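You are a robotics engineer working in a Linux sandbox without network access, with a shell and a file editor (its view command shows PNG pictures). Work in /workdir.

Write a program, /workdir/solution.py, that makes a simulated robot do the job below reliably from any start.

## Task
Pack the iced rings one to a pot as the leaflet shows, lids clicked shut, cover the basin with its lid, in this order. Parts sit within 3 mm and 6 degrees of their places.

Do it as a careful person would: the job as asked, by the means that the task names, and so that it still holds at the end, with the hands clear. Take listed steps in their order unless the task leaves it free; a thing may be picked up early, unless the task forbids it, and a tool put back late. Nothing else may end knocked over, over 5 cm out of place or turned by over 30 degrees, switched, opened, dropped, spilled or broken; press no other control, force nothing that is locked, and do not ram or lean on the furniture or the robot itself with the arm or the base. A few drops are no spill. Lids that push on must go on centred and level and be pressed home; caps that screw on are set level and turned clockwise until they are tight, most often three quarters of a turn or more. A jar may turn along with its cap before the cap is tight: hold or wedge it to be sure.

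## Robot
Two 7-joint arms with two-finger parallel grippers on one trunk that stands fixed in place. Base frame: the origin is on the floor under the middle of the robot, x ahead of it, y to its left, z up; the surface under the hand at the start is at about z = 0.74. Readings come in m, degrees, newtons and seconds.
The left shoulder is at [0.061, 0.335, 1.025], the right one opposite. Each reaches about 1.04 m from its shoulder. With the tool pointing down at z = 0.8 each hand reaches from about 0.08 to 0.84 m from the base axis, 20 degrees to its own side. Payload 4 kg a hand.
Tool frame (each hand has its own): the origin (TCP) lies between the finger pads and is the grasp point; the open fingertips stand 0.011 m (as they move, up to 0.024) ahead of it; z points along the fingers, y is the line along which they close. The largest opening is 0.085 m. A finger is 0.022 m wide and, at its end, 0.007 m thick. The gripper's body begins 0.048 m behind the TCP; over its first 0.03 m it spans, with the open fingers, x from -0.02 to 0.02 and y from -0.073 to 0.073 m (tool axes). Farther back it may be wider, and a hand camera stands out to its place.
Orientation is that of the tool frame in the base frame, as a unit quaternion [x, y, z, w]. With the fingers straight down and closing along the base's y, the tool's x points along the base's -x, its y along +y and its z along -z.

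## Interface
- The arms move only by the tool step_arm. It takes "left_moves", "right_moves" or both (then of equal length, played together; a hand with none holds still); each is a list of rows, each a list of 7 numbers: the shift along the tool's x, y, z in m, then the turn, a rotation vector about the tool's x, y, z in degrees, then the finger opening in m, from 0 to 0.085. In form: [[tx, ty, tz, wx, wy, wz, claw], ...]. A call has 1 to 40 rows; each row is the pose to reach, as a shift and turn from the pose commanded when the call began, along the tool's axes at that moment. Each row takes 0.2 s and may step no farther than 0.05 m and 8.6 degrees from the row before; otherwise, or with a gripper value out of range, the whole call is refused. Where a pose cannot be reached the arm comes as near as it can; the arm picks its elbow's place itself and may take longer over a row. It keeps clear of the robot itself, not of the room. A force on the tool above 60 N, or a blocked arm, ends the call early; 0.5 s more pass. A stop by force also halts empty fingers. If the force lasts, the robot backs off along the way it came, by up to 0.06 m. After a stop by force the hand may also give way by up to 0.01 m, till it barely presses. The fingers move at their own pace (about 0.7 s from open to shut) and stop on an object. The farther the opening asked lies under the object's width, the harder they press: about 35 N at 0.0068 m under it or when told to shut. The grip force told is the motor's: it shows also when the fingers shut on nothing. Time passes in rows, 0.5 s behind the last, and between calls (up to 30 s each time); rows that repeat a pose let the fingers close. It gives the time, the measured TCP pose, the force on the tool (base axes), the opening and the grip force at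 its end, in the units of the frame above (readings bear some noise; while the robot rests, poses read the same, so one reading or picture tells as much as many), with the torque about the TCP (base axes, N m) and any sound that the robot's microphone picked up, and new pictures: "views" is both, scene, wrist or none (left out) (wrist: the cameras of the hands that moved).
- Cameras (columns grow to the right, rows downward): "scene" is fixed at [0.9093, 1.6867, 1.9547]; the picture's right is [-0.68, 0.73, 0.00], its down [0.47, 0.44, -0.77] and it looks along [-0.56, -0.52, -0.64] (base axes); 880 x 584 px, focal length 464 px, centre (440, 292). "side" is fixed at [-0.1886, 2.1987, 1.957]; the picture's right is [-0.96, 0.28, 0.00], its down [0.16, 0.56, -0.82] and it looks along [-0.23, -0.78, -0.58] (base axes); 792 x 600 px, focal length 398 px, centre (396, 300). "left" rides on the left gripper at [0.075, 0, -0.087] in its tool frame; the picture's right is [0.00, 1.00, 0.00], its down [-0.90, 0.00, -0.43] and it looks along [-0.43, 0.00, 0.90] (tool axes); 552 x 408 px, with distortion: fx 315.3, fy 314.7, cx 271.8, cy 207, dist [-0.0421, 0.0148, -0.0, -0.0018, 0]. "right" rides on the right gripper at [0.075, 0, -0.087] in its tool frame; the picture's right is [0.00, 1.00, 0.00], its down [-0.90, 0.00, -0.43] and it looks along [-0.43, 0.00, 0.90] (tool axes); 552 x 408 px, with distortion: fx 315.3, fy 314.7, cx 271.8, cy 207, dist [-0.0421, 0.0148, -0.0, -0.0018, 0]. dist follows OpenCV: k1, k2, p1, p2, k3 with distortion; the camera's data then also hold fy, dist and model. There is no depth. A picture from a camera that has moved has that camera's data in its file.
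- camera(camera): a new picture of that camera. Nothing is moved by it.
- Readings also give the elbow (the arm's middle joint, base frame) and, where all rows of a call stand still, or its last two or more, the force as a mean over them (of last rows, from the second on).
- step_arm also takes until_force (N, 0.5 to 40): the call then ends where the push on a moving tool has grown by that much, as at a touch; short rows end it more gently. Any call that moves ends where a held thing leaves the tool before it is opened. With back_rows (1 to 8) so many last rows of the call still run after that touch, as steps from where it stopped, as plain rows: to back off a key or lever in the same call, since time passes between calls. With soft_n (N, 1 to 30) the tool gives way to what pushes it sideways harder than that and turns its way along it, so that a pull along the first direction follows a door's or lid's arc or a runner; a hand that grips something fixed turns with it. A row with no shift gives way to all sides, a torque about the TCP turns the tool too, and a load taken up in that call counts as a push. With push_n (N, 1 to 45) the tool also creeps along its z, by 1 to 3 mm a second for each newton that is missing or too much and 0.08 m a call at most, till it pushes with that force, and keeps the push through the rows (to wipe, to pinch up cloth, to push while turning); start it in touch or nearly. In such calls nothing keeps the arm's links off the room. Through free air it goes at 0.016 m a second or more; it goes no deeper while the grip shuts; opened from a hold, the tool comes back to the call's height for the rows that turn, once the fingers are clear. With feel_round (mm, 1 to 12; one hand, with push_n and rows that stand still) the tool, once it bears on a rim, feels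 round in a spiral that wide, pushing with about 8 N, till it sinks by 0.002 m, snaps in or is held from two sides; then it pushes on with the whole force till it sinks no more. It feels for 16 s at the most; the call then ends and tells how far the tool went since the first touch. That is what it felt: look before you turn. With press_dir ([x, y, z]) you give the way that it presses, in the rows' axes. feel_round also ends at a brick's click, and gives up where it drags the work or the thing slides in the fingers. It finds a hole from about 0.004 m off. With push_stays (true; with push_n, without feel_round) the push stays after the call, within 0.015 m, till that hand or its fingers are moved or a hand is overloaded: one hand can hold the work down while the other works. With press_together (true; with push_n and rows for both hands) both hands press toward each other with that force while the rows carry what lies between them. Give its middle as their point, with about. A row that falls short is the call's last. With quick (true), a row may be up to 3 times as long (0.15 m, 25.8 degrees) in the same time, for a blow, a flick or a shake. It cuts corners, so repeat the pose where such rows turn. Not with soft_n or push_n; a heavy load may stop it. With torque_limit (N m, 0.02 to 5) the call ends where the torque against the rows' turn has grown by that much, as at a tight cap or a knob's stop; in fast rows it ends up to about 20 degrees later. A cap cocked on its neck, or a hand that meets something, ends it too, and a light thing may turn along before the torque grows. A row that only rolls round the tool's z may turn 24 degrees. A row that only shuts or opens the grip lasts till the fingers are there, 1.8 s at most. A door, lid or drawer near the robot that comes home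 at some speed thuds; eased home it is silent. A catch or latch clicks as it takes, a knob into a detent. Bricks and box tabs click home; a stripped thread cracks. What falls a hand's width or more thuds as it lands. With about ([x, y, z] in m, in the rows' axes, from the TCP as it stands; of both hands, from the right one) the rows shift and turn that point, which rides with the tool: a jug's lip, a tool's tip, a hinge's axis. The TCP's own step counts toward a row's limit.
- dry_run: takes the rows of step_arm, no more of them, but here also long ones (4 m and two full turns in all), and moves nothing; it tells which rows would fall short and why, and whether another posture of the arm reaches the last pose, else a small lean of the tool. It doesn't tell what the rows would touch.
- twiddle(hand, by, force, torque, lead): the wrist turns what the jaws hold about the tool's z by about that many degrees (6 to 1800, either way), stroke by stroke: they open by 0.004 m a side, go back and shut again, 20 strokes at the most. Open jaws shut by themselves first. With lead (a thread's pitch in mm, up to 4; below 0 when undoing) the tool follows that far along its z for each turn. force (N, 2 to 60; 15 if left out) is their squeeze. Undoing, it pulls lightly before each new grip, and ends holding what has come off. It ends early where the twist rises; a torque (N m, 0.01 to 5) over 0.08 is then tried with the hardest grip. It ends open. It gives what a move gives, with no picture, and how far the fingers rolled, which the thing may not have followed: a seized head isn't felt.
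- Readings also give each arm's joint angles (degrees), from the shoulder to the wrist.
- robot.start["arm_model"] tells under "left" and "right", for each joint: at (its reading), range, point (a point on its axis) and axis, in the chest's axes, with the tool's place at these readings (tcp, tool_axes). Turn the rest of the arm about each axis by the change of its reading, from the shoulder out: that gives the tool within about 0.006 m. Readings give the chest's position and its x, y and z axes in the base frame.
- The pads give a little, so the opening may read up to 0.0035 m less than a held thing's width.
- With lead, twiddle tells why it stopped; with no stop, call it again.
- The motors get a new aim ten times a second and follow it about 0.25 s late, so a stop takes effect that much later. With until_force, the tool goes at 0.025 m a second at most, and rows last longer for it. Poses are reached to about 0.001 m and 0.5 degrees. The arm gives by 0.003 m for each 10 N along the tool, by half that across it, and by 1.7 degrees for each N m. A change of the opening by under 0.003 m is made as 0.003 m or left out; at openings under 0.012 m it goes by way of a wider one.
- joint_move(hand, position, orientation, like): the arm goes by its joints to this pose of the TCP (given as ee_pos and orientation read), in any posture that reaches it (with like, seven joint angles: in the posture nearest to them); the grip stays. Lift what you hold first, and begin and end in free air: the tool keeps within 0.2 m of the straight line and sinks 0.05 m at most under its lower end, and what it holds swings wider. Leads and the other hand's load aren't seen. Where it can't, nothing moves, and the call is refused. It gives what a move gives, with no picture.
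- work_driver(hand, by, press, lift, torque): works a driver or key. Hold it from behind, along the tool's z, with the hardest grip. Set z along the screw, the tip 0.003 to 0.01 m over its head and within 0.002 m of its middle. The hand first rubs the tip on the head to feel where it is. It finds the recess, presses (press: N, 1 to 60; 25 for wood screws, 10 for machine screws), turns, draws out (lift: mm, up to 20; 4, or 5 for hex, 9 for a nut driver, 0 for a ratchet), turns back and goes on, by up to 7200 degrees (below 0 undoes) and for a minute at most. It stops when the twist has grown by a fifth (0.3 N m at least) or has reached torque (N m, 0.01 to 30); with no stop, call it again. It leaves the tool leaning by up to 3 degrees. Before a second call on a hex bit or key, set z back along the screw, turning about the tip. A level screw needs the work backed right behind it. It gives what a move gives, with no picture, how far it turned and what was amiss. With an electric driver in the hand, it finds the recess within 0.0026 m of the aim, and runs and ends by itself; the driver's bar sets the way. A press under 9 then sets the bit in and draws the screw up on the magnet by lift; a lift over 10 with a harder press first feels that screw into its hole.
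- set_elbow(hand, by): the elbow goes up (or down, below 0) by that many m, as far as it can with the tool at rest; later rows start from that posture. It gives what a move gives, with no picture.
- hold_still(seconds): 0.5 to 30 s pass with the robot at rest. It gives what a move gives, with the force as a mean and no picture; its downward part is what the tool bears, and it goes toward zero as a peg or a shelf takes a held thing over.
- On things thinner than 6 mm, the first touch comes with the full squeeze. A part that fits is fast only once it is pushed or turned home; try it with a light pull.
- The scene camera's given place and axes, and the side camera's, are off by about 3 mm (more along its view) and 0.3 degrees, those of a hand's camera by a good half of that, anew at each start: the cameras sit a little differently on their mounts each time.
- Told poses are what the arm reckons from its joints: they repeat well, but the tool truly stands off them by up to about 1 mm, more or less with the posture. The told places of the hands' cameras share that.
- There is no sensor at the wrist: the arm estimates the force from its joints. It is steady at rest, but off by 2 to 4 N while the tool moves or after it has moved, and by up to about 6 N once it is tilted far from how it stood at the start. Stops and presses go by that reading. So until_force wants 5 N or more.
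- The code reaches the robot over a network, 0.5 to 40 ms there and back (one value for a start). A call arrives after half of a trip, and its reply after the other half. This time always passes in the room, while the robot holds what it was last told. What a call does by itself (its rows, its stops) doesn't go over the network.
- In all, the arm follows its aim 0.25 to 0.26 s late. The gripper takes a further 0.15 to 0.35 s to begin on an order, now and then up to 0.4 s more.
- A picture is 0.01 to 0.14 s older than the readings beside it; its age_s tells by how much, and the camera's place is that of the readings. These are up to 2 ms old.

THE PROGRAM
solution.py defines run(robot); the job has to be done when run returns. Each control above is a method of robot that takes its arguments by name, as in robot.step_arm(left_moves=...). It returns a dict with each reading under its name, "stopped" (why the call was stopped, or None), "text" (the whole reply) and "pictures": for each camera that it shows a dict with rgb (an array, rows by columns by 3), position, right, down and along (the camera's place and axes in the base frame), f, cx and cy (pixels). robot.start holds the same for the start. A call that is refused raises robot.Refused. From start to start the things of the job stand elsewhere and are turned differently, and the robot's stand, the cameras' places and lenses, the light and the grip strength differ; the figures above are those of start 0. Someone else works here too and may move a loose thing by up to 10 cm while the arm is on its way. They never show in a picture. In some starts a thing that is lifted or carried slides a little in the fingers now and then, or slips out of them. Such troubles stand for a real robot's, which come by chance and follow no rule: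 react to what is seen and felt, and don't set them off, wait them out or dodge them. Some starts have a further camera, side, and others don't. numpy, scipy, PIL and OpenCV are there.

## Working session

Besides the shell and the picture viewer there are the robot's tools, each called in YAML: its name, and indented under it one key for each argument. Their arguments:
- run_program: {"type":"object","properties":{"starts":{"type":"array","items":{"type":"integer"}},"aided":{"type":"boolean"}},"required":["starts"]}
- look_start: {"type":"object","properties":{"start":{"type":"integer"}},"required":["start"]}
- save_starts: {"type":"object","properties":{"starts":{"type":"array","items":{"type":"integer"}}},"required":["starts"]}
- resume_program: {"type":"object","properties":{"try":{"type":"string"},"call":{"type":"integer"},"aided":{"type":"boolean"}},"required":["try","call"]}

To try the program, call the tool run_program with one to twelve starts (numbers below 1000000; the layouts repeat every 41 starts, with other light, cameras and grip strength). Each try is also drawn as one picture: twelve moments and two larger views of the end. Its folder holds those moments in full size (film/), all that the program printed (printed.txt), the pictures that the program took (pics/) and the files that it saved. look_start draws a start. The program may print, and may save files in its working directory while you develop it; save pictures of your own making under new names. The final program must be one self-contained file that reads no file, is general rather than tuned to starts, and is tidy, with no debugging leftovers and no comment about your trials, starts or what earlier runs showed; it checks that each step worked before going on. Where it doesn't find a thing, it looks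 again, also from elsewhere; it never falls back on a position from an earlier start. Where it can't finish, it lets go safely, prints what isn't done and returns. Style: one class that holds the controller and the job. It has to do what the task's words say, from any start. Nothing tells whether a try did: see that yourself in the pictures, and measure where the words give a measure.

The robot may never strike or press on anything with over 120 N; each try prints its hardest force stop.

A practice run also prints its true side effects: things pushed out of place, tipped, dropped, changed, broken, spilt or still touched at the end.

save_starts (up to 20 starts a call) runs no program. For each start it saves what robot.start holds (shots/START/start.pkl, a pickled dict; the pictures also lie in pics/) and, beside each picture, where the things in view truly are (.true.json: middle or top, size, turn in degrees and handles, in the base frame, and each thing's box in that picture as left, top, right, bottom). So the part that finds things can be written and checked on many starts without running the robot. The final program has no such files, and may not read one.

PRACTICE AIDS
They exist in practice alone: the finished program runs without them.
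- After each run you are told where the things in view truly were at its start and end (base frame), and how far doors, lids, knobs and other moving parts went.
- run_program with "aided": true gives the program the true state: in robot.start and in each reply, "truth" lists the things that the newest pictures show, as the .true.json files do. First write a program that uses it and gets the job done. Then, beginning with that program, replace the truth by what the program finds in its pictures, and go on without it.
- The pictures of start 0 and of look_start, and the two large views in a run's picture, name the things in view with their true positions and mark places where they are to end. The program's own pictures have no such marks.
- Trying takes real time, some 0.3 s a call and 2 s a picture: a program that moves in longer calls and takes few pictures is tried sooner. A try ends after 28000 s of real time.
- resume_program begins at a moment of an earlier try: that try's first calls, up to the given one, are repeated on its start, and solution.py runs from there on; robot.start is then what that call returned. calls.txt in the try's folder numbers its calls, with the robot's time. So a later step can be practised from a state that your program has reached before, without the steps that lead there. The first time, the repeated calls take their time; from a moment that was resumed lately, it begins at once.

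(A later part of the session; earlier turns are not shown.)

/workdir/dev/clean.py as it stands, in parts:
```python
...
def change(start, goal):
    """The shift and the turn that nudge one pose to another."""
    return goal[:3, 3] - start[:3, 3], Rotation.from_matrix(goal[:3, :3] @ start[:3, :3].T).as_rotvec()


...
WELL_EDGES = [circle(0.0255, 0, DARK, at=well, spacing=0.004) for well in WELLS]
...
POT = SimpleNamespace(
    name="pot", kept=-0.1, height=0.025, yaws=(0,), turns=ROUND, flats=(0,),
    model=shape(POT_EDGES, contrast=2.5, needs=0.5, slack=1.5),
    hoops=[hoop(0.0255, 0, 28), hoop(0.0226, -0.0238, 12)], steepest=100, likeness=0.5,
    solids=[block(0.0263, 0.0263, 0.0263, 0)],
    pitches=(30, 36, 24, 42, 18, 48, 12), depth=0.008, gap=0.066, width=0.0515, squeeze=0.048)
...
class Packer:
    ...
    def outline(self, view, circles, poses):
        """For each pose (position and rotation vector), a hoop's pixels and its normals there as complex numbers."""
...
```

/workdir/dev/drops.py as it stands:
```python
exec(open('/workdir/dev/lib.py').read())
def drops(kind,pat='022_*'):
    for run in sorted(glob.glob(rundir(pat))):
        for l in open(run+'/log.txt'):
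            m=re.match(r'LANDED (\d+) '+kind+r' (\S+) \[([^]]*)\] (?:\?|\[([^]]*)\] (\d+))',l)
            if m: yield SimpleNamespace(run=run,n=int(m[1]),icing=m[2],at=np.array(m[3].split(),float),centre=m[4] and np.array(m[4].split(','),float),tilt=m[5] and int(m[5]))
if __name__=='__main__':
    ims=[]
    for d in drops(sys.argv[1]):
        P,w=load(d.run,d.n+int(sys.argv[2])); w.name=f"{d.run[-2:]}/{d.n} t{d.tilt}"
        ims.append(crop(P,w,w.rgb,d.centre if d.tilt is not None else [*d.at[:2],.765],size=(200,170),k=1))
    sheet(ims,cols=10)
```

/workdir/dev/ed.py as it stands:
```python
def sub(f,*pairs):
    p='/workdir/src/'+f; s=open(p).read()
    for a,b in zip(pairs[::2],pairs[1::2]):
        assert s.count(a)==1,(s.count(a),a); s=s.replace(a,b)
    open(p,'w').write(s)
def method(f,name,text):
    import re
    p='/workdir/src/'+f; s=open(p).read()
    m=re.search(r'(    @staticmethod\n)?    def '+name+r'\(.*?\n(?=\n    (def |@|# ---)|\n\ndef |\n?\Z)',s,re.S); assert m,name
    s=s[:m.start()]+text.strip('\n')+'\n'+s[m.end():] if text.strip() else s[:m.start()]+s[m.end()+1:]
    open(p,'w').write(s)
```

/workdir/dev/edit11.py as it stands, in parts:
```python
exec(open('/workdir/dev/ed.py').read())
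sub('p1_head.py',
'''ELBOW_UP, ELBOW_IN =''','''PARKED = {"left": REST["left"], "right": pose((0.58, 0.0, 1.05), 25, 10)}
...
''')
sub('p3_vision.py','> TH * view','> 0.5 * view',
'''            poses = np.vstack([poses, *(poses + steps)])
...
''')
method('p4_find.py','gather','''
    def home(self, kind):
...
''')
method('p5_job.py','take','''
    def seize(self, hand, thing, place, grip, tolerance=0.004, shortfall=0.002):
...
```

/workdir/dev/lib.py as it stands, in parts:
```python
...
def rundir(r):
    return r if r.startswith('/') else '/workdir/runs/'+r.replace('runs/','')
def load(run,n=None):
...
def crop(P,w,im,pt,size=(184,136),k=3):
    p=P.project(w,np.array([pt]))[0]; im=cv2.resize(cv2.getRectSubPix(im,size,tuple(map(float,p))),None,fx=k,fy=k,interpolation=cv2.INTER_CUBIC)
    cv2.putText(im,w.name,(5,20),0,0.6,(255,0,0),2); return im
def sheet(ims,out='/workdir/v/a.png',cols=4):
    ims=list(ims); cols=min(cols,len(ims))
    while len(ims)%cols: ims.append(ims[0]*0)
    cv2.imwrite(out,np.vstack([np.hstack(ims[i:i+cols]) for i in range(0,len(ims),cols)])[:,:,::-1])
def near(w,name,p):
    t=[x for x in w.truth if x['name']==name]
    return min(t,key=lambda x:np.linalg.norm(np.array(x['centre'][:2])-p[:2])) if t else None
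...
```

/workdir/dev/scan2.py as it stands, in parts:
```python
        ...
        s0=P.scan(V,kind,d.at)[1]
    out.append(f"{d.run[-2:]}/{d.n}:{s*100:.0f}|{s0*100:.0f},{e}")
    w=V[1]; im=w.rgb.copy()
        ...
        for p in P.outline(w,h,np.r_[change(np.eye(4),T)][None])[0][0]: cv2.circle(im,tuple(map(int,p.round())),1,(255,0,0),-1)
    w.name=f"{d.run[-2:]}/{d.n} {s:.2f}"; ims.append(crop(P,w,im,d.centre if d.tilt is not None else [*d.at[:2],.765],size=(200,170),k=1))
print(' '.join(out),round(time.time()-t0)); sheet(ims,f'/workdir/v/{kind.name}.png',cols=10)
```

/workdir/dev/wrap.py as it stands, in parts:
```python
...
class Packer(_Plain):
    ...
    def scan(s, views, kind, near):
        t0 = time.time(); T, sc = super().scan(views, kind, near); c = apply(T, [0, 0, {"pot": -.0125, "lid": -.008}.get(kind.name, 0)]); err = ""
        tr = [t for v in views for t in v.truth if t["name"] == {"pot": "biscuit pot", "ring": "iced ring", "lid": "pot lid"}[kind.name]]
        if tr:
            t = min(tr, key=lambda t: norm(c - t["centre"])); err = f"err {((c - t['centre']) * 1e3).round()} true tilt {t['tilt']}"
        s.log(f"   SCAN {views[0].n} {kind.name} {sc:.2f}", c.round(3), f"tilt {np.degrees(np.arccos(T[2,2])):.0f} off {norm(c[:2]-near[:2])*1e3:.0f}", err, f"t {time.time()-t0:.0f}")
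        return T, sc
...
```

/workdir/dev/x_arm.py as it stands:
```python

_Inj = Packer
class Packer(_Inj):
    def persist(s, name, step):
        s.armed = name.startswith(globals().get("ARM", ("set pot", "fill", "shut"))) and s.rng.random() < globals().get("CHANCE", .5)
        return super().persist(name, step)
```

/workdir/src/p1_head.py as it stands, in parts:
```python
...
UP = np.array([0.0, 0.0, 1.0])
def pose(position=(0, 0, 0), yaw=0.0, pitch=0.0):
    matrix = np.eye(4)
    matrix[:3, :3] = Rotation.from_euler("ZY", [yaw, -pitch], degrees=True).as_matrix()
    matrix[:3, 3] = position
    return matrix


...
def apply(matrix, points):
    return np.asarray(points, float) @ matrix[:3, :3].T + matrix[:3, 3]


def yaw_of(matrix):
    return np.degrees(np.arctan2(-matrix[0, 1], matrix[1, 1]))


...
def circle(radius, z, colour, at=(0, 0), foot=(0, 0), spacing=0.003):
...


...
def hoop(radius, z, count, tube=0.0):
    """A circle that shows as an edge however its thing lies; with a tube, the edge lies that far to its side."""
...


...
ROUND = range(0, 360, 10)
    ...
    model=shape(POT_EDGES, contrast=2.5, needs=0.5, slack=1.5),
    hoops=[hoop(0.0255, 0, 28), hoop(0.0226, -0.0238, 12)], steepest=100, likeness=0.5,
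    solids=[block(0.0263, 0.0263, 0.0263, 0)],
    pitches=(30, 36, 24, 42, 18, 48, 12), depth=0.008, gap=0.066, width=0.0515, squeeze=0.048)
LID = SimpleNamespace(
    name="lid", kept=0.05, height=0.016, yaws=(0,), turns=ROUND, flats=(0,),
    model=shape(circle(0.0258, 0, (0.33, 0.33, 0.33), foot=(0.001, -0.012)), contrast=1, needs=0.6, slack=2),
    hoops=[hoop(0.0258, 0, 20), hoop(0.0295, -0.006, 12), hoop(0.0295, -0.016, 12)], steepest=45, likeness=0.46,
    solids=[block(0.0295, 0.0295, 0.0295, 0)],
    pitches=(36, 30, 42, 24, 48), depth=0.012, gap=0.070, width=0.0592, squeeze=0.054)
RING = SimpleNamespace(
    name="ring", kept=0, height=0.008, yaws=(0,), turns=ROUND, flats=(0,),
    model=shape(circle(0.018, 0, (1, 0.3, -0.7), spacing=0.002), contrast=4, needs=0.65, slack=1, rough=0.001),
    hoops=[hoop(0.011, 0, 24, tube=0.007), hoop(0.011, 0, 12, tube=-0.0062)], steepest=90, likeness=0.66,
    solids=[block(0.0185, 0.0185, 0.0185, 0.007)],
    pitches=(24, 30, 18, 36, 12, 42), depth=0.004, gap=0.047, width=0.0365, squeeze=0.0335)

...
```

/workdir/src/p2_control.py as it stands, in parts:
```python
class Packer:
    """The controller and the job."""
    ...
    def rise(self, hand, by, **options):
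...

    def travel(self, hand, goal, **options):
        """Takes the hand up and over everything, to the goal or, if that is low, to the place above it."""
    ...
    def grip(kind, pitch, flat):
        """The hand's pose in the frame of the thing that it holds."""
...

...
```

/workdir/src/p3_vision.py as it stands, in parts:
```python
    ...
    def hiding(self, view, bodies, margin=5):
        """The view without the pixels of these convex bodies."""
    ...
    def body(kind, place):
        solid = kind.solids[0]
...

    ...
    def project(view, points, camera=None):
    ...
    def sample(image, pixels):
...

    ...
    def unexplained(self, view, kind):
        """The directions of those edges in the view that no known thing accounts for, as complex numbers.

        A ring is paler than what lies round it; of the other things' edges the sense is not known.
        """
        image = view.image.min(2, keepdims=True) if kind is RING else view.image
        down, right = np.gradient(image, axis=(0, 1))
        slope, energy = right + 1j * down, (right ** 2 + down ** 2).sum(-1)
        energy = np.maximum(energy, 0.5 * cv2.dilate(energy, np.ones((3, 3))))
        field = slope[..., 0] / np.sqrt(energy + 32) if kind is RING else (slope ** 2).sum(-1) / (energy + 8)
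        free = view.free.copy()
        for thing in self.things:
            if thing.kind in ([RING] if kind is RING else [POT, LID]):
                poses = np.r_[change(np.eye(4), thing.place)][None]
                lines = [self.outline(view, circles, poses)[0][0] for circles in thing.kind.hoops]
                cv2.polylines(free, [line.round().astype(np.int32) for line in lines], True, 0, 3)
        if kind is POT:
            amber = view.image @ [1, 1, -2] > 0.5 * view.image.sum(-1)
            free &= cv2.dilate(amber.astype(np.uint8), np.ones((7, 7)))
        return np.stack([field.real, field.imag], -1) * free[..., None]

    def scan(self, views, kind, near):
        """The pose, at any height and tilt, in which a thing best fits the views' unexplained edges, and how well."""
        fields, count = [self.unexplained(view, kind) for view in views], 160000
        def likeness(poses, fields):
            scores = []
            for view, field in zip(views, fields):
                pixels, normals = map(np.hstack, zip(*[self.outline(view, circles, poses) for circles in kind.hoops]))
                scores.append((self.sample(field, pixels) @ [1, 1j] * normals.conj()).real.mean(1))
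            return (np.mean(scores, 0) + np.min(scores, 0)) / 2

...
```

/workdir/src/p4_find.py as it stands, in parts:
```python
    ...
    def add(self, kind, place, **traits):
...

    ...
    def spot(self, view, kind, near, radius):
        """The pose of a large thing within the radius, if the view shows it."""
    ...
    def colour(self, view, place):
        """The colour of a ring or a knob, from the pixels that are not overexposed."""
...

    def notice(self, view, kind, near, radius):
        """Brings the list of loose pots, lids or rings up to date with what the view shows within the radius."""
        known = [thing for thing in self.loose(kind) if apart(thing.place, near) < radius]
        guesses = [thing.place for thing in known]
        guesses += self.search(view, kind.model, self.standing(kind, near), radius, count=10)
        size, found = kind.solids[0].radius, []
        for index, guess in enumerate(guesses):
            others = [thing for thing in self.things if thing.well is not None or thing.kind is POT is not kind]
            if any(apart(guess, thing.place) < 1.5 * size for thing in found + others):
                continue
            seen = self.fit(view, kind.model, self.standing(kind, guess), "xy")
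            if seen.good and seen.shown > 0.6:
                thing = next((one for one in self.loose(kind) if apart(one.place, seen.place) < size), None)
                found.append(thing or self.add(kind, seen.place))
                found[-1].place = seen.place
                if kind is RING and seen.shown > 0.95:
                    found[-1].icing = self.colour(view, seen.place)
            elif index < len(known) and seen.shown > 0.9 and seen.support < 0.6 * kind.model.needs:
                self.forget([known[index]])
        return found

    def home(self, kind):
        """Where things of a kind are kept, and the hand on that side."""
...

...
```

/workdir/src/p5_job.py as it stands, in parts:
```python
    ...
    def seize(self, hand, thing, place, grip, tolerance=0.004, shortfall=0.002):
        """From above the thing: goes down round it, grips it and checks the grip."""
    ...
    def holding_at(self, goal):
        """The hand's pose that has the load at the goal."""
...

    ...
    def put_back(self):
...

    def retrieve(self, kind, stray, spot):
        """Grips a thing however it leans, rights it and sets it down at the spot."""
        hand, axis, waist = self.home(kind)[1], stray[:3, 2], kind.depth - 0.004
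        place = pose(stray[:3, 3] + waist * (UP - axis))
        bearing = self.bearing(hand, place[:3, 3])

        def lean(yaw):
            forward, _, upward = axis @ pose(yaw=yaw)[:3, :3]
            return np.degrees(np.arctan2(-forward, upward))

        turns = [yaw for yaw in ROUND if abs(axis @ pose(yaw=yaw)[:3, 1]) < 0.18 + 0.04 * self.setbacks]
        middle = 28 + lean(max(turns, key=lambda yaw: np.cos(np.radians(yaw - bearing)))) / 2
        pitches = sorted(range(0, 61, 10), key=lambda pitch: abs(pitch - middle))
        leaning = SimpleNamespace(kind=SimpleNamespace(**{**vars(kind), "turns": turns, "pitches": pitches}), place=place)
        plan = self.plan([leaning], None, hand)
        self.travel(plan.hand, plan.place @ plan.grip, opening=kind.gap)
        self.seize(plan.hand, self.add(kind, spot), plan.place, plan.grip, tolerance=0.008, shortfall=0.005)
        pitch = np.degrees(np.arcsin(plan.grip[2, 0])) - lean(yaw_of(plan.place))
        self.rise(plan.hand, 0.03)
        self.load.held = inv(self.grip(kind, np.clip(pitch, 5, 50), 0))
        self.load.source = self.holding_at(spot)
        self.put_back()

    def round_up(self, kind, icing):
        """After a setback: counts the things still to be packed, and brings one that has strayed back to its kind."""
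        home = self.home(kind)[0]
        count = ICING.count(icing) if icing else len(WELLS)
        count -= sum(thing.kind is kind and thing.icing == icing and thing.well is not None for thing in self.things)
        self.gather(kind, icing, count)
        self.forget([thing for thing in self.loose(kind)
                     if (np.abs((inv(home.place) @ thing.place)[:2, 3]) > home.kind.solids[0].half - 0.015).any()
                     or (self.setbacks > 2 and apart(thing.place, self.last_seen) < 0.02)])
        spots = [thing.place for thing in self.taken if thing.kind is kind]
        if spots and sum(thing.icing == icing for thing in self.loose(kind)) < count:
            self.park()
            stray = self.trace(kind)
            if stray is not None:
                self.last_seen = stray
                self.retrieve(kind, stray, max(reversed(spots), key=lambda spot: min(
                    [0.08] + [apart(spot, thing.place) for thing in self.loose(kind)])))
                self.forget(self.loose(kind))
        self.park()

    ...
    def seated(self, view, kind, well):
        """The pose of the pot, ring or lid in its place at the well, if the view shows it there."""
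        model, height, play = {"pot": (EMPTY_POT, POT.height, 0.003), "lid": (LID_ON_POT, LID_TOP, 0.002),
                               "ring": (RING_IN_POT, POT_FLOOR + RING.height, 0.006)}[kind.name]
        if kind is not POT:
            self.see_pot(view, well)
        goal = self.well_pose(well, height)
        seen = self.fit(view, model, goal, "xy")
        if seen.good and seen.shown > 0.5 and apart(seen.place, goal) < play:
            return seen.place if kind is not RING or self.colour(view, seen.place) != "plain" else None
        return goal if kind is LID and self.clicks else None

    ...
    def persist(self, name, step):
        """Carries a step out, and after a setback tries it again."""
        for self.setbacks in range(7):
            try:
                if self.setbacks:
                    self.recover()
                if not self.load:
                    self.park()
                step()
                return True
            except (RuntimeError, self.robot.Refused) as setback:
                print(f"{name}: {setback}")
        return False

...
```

View /workdir/v/a.png

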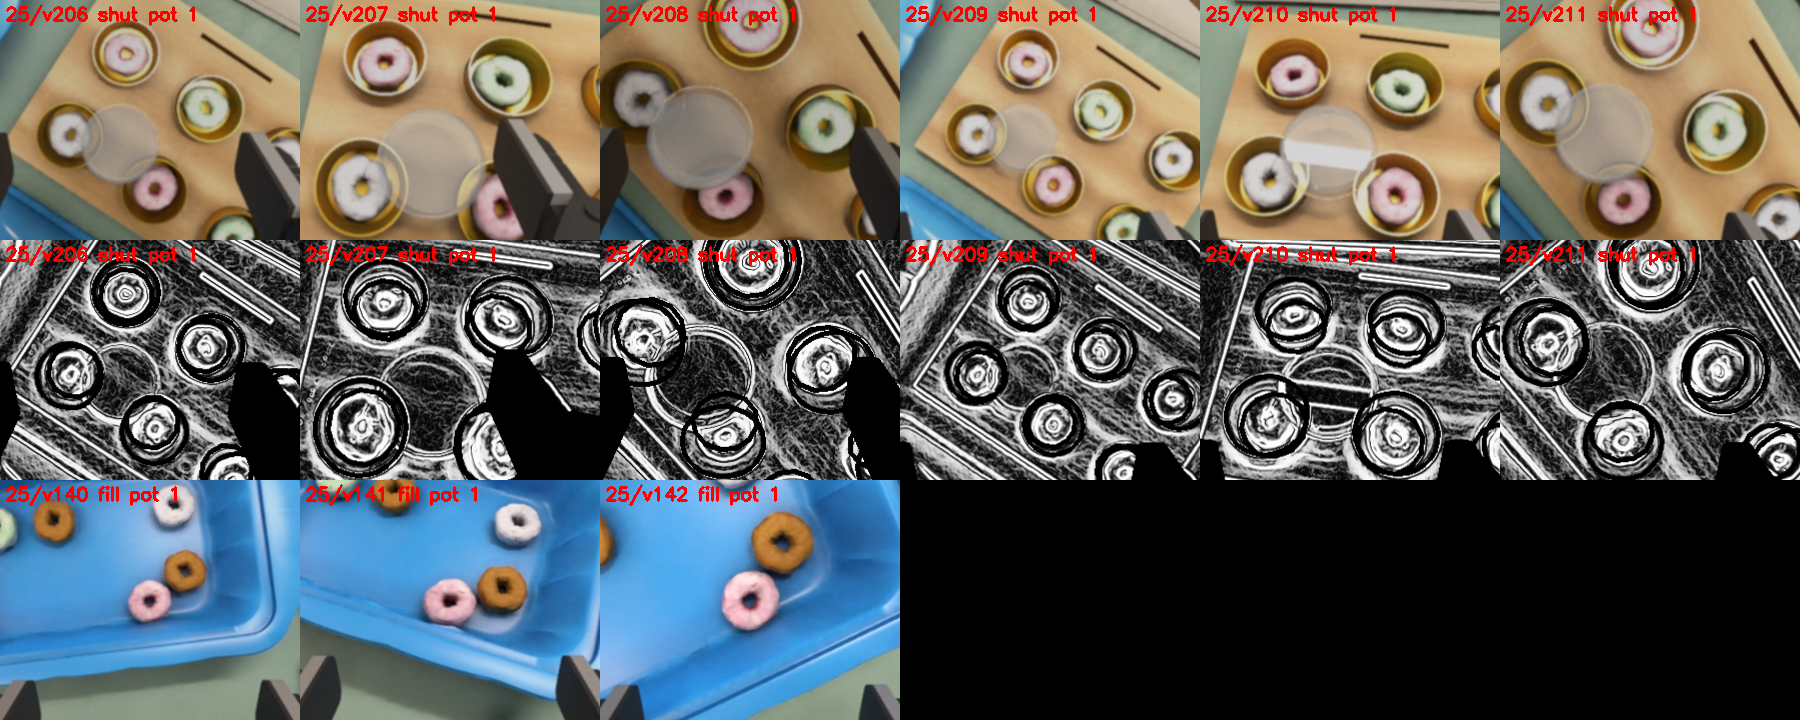

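```bash
cd /workdir && cat > dev/edit12.py <<'E'
exec(open('/workdir/dev/ed.py').read())
sub('p1_head.py',
'hoop(0.011, 0, 24, tube=0.007), hoop(0.011, 0, 12, tube=-0.0062)','hoop(0.011, 0.002, 24, tube=0.007), hoop(0.011, 0.002, 12, tube=-0.0062)',
'depth=0.008, gap=0.066','depth=0.008, waist=0.001, gap=0.066',
'depth=0.012, gap=0.070','depth=0.012, waist=0.010, gap=0.070',
'depth=0.004, gap=0.047','depth=0.004, waist=0, gap=0.047')
sub('p3_vision.py','''            free &= cv2.dilate(amber.astype(np.uint8), np.ones((7, 7)))
''','''            free &= cv2.dilate(amber.astype(np.uint8), np.ones((7, 7)))
        if kind is LID:
            free &= cv2.dilate((view.image.min(2) > SAT * view.image.max(2)).astype(np.uint8), np.ones((DIL, DIL)))
            free &= self.hiding(view, [self.body(RING, ring.place) for ring in self.things if ring.kind is RING], 2).free
''')
sub('p4_find.py','''    def notice(self''','''    def has_hole(self, view, place):
        """Whether what looks like a ring is darker in its middle, as the glaring floor of an empty pot is not."""
        def blue(*radii):
            points = np.vstack([circle(radius, 0.003, UP, spacing=0.001)[:, 0] for radius in radii])
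            return self.sample(view.image, self.project(view, apply(place, points))[None])[..., 2]

        return np.percentile(blue(0.002, 0.003, 0.004, 0.005), 15) < 0.6 * np.percentile(blue(0.009, 0.011, 0.013), 25)

    def notice(self''')
sub('p5_job.py','self.colour(view, seen.place) != "plain" else None','self.has_hole(view, seen.place) else None',
'self.setbacks > 2 and','self.setbacks > 1 and','in range(7)','in range(9)')
method('p5_job.py','retrieve','''
    def retrieve(self, kind, stray, spot):
        """Grips a thing however it leans, rights it and sets it down at the spot."""
        hand, axis = self.home(kind)[1], stray[:3, 2]
        place = pose(stray[:3, 3] + kind.waist * (UP - axis))
        bearing = self.bearing(hand, place[:3, 3])

        def lean(yaw):
            forward, _, upward = axis @ pose(yaw=yaw)[:3, :3]
            return np.degrees(np.arctan2(-forward, upward))

        leaning = SimpleNamespace(**vars(kind))
        leaning.depth = min(kind.waist + 0.011, kind.height - 0.0025)
        leaning.turns = [yaw for yaw in ROUND if abs(axis @ pose(yaw=yaw)[:3, 1]) < 0.18 + 0.03 * self.setbacks]
        halfway = 28 + lean(max(leaning.turns, key=lambda yaw: np.cos(np.radians(yaw - bearing)))) / 2
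        leaning.pitches = sorted(range(0, 61, 10), key=lambda pitch: abs(pitch - halfway))
        plan = self.plan([SimpleNamespace(kind=leaning, place=place)], None, hand)
        self.travel(plan.hand, plan.place @ plan.grip, opening=kind.gap)
        self.seize(plan.hand, self.add(kind, spot), plan.place, plan.grip, tolerance=0.008, shortfall=0.006)
        self.rise(plan.hand, 0.03)
        pitch = np.degrees(np.arcsin(plan.grip[2, 0])) - lean(yaw_of(plan.place))
        self.load.held = inv(self.grip(leaning, np.clip(pitch, 5, 50), 0))
        self.load.source = self.holding_at(spot)
        self.put_back()
''')
E
python3 dev/edit12.py; cat > dev/l4.py <<'E'
exec(open('/workdir/dev/lib.py').read())
import itertools
ims=[]
cases=[('023_start25',206,[.686,.08,.79])]
__name__='x'; exec(open('/workdir/dev/drops.py').read().split('\n',1)[1])
cases+=[(d.run,d.n,d.centre if d.tilt is not None else [*d.at[:2],.765]) for d in drops('lid')][::2]
for run,n,c in cases[:20]:
    P,w=load(run,n+1); s=w.image.min(2)/w.image.max(2); im=np.dstack([(s>.35),(s>.45),(s>.55)]).astype(np.uint8)*255; w.name=w.name[:7]
    ims.append(np.vstack([crop(P,w,w.rgb,c,size=(200,170),k=1),crop(P,w,im,c,size=(200,170),k=1)]))
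sheet(ims,cols=10)
E
python3 dev/l4.py
```

```text
(no output)
```

View /workdir/v/a.png

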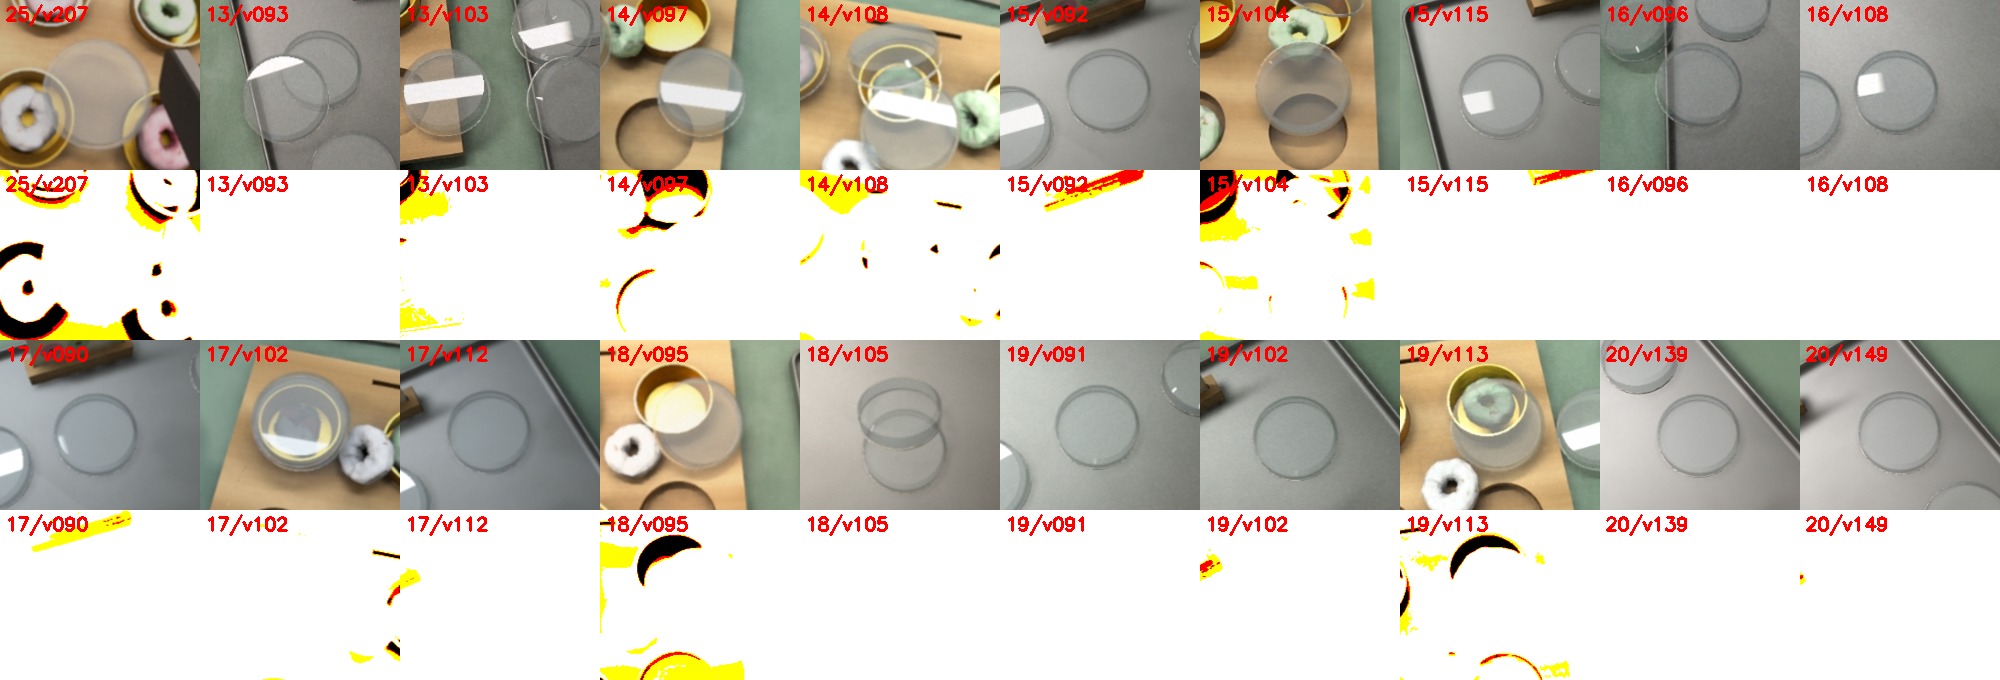

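```bash
cd /workdir && cat > dev/l5.py <<'E'
__name__='x'
exec(open('/workdir/dev/drops.py').read())
E=lambda k,v: float(os.environ.get(k,v))
SAT,DIL=.55,3
if not os.path.exists('/workdir/dev/potposes.pkl'):
    out={}
    for d in drops('pot'):
        Ps=[load(d.run,d.n+i) for i in range(3)]; P=Ps[0][0]
        for T in out.get(d.run,[]): P.add(POT,T)
        out.setdefault(d.run,[]).append(P.scan([w for _,w in Ps],POT,d.centre)[0])
    pickle.dump(out,open('/workdir/dev/potposes.pkl','wb'))
pots=pickle.load(open('/workdir/dev/potposes.pkl','rb'))
def unexplained(self, view, kind):
    image=view.image
    if E('HP',0): image=image-cv2.GaussianBlur(image,(0,0),E('HP',0))
    down, right = np.gradient(image, axis=(0, 1))
    slope, energy = right + 1j * down, (right ** 2 + down ** 2).sum(-1)
    energy = np.maximum(energy, E('D',.5) * cv2.dilate(energy, np.ones((int(E('K',3)),)*2)))
    field = (slope ** 2).sum(-1) / (energy + E('C',8))
    free = view.free.copy()
    for thing in self.things:
        if thing.kind in (POT,LID):
            poses = np.r_[change(np.eye(4), thing.place)][None]
            cv2.polylines(free, [self.outline(view, c, poses)[0][0].round().astype(np.int32) for c in thing.kind.hoops], True, 0, 3)
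    if self.wells: cv2.polylines(free,[self.project(view,apply(self.board.place,r[:,0])-z*UP).round().astype(np.int32) for r in WELL_EDGES[3:] for z in (0,.01)],True,0,3)
    if E('S',0): free &= cv2.dilate((view.image.min(2) > E('S',0) * view.image.max(2)).astype(np.uint8), np.ones((3, 3)))
    if E('R',0): free &= self.hiding(view, [self.body(RING, ring.place) for ring in self.things if ring.kind is RING], 2).free
    return np.stack([field.real, field.imag], -1) * free[..., None]
Packer.unexplained=unexplained
cases=[SimpleNamespace(run=rundir('023_start25'),n=n,at=np.array([.686,.08,.79]),tilt=None) for n in (206,209)]+list(drops('lid'))
olds=[]; last=None; out=[]; ims=[]; M=[]
for d in cases:
    Ps=[load(d.run,d.n+i) for i in range(3)]; P=Ps[0][0]; V=[w for _,w in Ps]; P.wells='022' in d.run
    if d.run!=last or not P.wells: olds=[]
    last=d.run
    if (np.abs(apply(inv(P.board.place),d.at)[:2])>[.13,.17]).any() and not E('ALL',0): continue
    for T in olds: P.add(LID,T)
    for T in pots.get(d.run,[]): P.add(POT,T)
    for r in drops('ring',d.run):
        if r.tilt is not None: P.add(RING,pose(r.centre))
    c=d.centre if d.tilt is not None else d.at
    T,s=P.scan(V,LID,c); olds.append(T)
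    for w in V: w.free=P.hiding(w,[P.body(LID,T)],3).free
    s0=P.scan(V,LID,c)[1]; M.append((s,s0)); m=apply(T,[0,0,-.008])
    out.append(f"{d.run[-2:]}/{d.n}:{s*100:.0f}|{s0*100:.0f}"+(f",{norm(m-d.centre)*1e3:.0f}" if d.tilt is not None else ''))
    w=V[1]; im=w.rgb.copy()
    for h in LID.hoops:
        for p in P.outline(w,h,np.r_[change(np.eye(4),T)][None])[0][0]: cv2.circle(im,tuple(map(int,p.round())),1,(255,0,0),-1)
    w.name=f"{d.run[-2:]}/{d.n} {s:.2f}"; ims.append(crop(P,w,im,[*c[:2],.775],size=(220,190),k=1))
print(' '.join(out),np.mean(M,0)); sheet(ims,f'/workdir/v/lid{sys.argv[1]}.png',cols=8)
E
export OMP_NUM_THREADS=1 OPENBLAS_NUM_THREADS=1; S=.55 R=1 timeout 575 python3 dev/l5.py a
```

```text
(no output)
```

```bash
cd /workdir && export OMP_NUM_THREADS=1 OPENBLAS_NUM_THREADS=1; (S=.55 R=1 HP=2 C=3 timeout 575 python3 dev/l5.py b > v/b.txt 2>&1 &); S=.55 R=1 HP=1.3 C=1.5 K=5 timeout 575 python3 dev/l5.py c; sleep 8; cat v/b.txt
```

```text
25/206:25|16 25/209:22|20 13/102:37|31 14/90:25|20,113 14/96:36|23 14/107:25|17 14/113:37|35 15/97:33|19 15/103:29|19 15/109:30|16,1 16/101:21|18 16/112:33|31 17/95:28|21 17/101:20|17 17/106:32|17,4 18/94:35|20,3 18/99:38|22 19/106:40|30 19/112:25|27,2 20/133:33|16,8 20/143:36|16,1 20/153:44|19 21/98:32|16 21/112:29|16,1 [0.3093 0.2085]
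25/206:31|24 25/209:28|28 13/102:45|40 14/90:28|28,111 14/96:44|32 14/107:31|23 14/113:46|44 15/97:40|25 15/103:36|30 15/109:42|23,3 16/101:28|25 16/112:39|39 17/95:35|25 17/101:25|23 17/106:38|27,3 18/94:43|27,4 18/99:45|35 19/106:53|39 19/112:33|30,120 20/133:48|24,9 20/143:46|24,2 20/153:54|28 21/98:42|22 21/112:38|23,4 [0.3907 0.2858]
```

```bash
cd /workdir && export OMP_NUM_THREADS=1 OPENBLAS_NUM_THREADS=1; (S=.55 R=1 timeout 575 python3 dev/l5.py a > v/b.txt 2>&1 &); S=.55 R=0 HP=1.0 C=0.5 K=3 timeout 575 python3 dev/l5.py d; sleep 8; cat v/b.txt
```

```text
25/206:37|23 25/209:32|25 13/102:41|35 14/90:32|29,7 14/96:40|30 14/107:31|25 14/113:42|40 15/97:39|24 15/103:37|28 15/109:36|23,0 16/101:33|24 16/112:36|34 17/95:39|24 17/101:27|23 17/106:38|25,1 18/94:42|25,4 18/99:43|31 19/106:48|34 19/112:35|31,5 20/133:45|21,7 20/143:41|19,2 20/153:49|25 21/98:38|22 21/112:36|21,2 [0.3823 0.2671]
25/206:37|23 25/209:37|28 13/102:50|51 14/90:33|30,92 14/96:53|31 14/107:41|26 14/113:54|46 15/97:43|23 15/103:46|24 15/109:48|22,26 16/101:38|24 16/112:54|40 17/95:42|36 17/101:33|24 17/106:45|38,1 18/94:50|29,1 18/99:57|30 19/106:64|49 19/112:37|38,2 20/133:52|35,5 20/143:53|28,2 20/153:56|35 21/98:49|22 21/112:45|24,2 [0.4649 0.315 ]
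```

View /workdir/v/lidc.png

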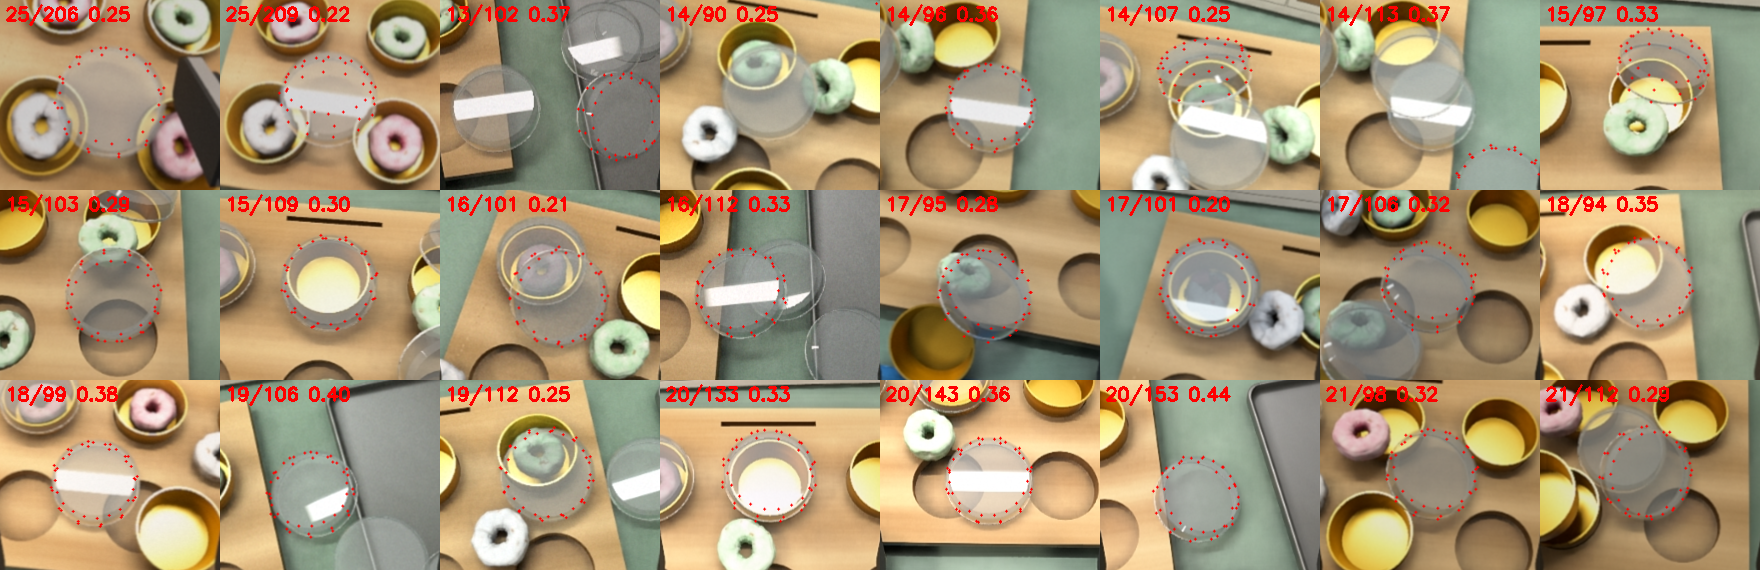

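```bash
cd /workdir && cat > dev/edit13.py <<'E'
exec(open('/workdir/dev/ed.py').read())
method('p3_vision.py','unexplained','''
    def unexplained(self, view, kind):
        """The directions of those edges in the view that no known thing accounts for.

        A ring is paler than what lies round it, a pot is amber, and a lid is a faint line on grey.
        """
        free, palest = view.free.copy(), view.image.min(2, keepdims=True)
        if kind is RING:
            image, grain = palest, 32
        elif kind is POT:
            image, grain = view.image, 8
            free &= cv2.dilate((image @ [1, 1, -2] > 0.5 * image.sum(2)).astype(np.uint8), np.ones((7, 7)))
        else:
            image, grain = view.image - cv2.GaussianBlur(view.image, (0, 0), 1), 0.5
            free &= cv2.dilate((palest > 0.55 * view.image).all(2).astype(np.uint8), np.ones((3, 3)))
        for thing in self.things:
            if thing.kind in ([RING] if kind is RING else [POT, LID]):
                poses = np.r_[change(np.eye(4), thing.place)][None]
                lines = [self.outline(view, circles, poses)[0][0] for circles in thing.kind.hoops]
                cv2.polylines(free, [line.round().astype(np.int32) for line in lines], True, 0, 3)
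        down, right = np.gradient(image, axis=(0, 1))
        slope, energy = right + 1j * down, (right ** 2 + down ** 2).sum(2)
        energy = np.maximum(energy, 0.5 * cv2.dilate(energy, np.ones((3, 3)))) + grain
        field = slope.sum(2) / np.sqrt(energy) if kind is RING else (slope ** 2).sum(2) / energy
        return np.stack([field.real, field.imag], -1) * free[..., None]
''')
sub('p3_vision.py','return (np.mean(scores, 0) + np.min(scores, 0)) / 2','return (np.mean(scores, 0) + np.min(scores, 0)) / (2 + (norm(poses[:, :2] - near[:2], axis=1) / 0.13) ** 2)')
sub('p1_head.py','steepest=45, likeness=0.46','steepest=45, likeness=0.32','steepest=100, likeness=0.5','steepest=100, likeness=0.42')
E
python3 dev/edit13.py; echo 'ARM=("fill","shut"); CHANCE=.6' > dev/x_p.py; ./build.sh "dev/x_inj.py dev/x_arm.py dev/x_p.py"; python3 - <<'E'
exec(open('/workdir/dev/lib.py').read())
for n,k,c in ((206,LID,[.686,.08,.79]),(209,LID,[.686,.08,.79]),(179,RING,[.7,0,.77]),(64,POT,[.5,-.1,.77])):
    Ps=[load('023_start25',n+i) for i in range(3)]; T,s=Ps[0][0].scan([w for _,w in Ps],k,np.array(c)); print(T[:3,3],T[:3,2],s)
E
```

```text
1376 solution.py
[0.686  0.0827 0.7899] [0.2205 0.1634 0.9616] 0.37106257416867294
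[0.6827 0.0804 0.7885] [0.0668 0.0397 0.997 ] 0.31834107426477476
[ 0.7053 -0.0183  0.7648] [ 0.0077 -0.0995  0.995 ] 0.8445951910347553
[ 0.5255 -0.1303  0.7653] [-0.0217 -0.0176  0.9996] 0.6596691921155056
```

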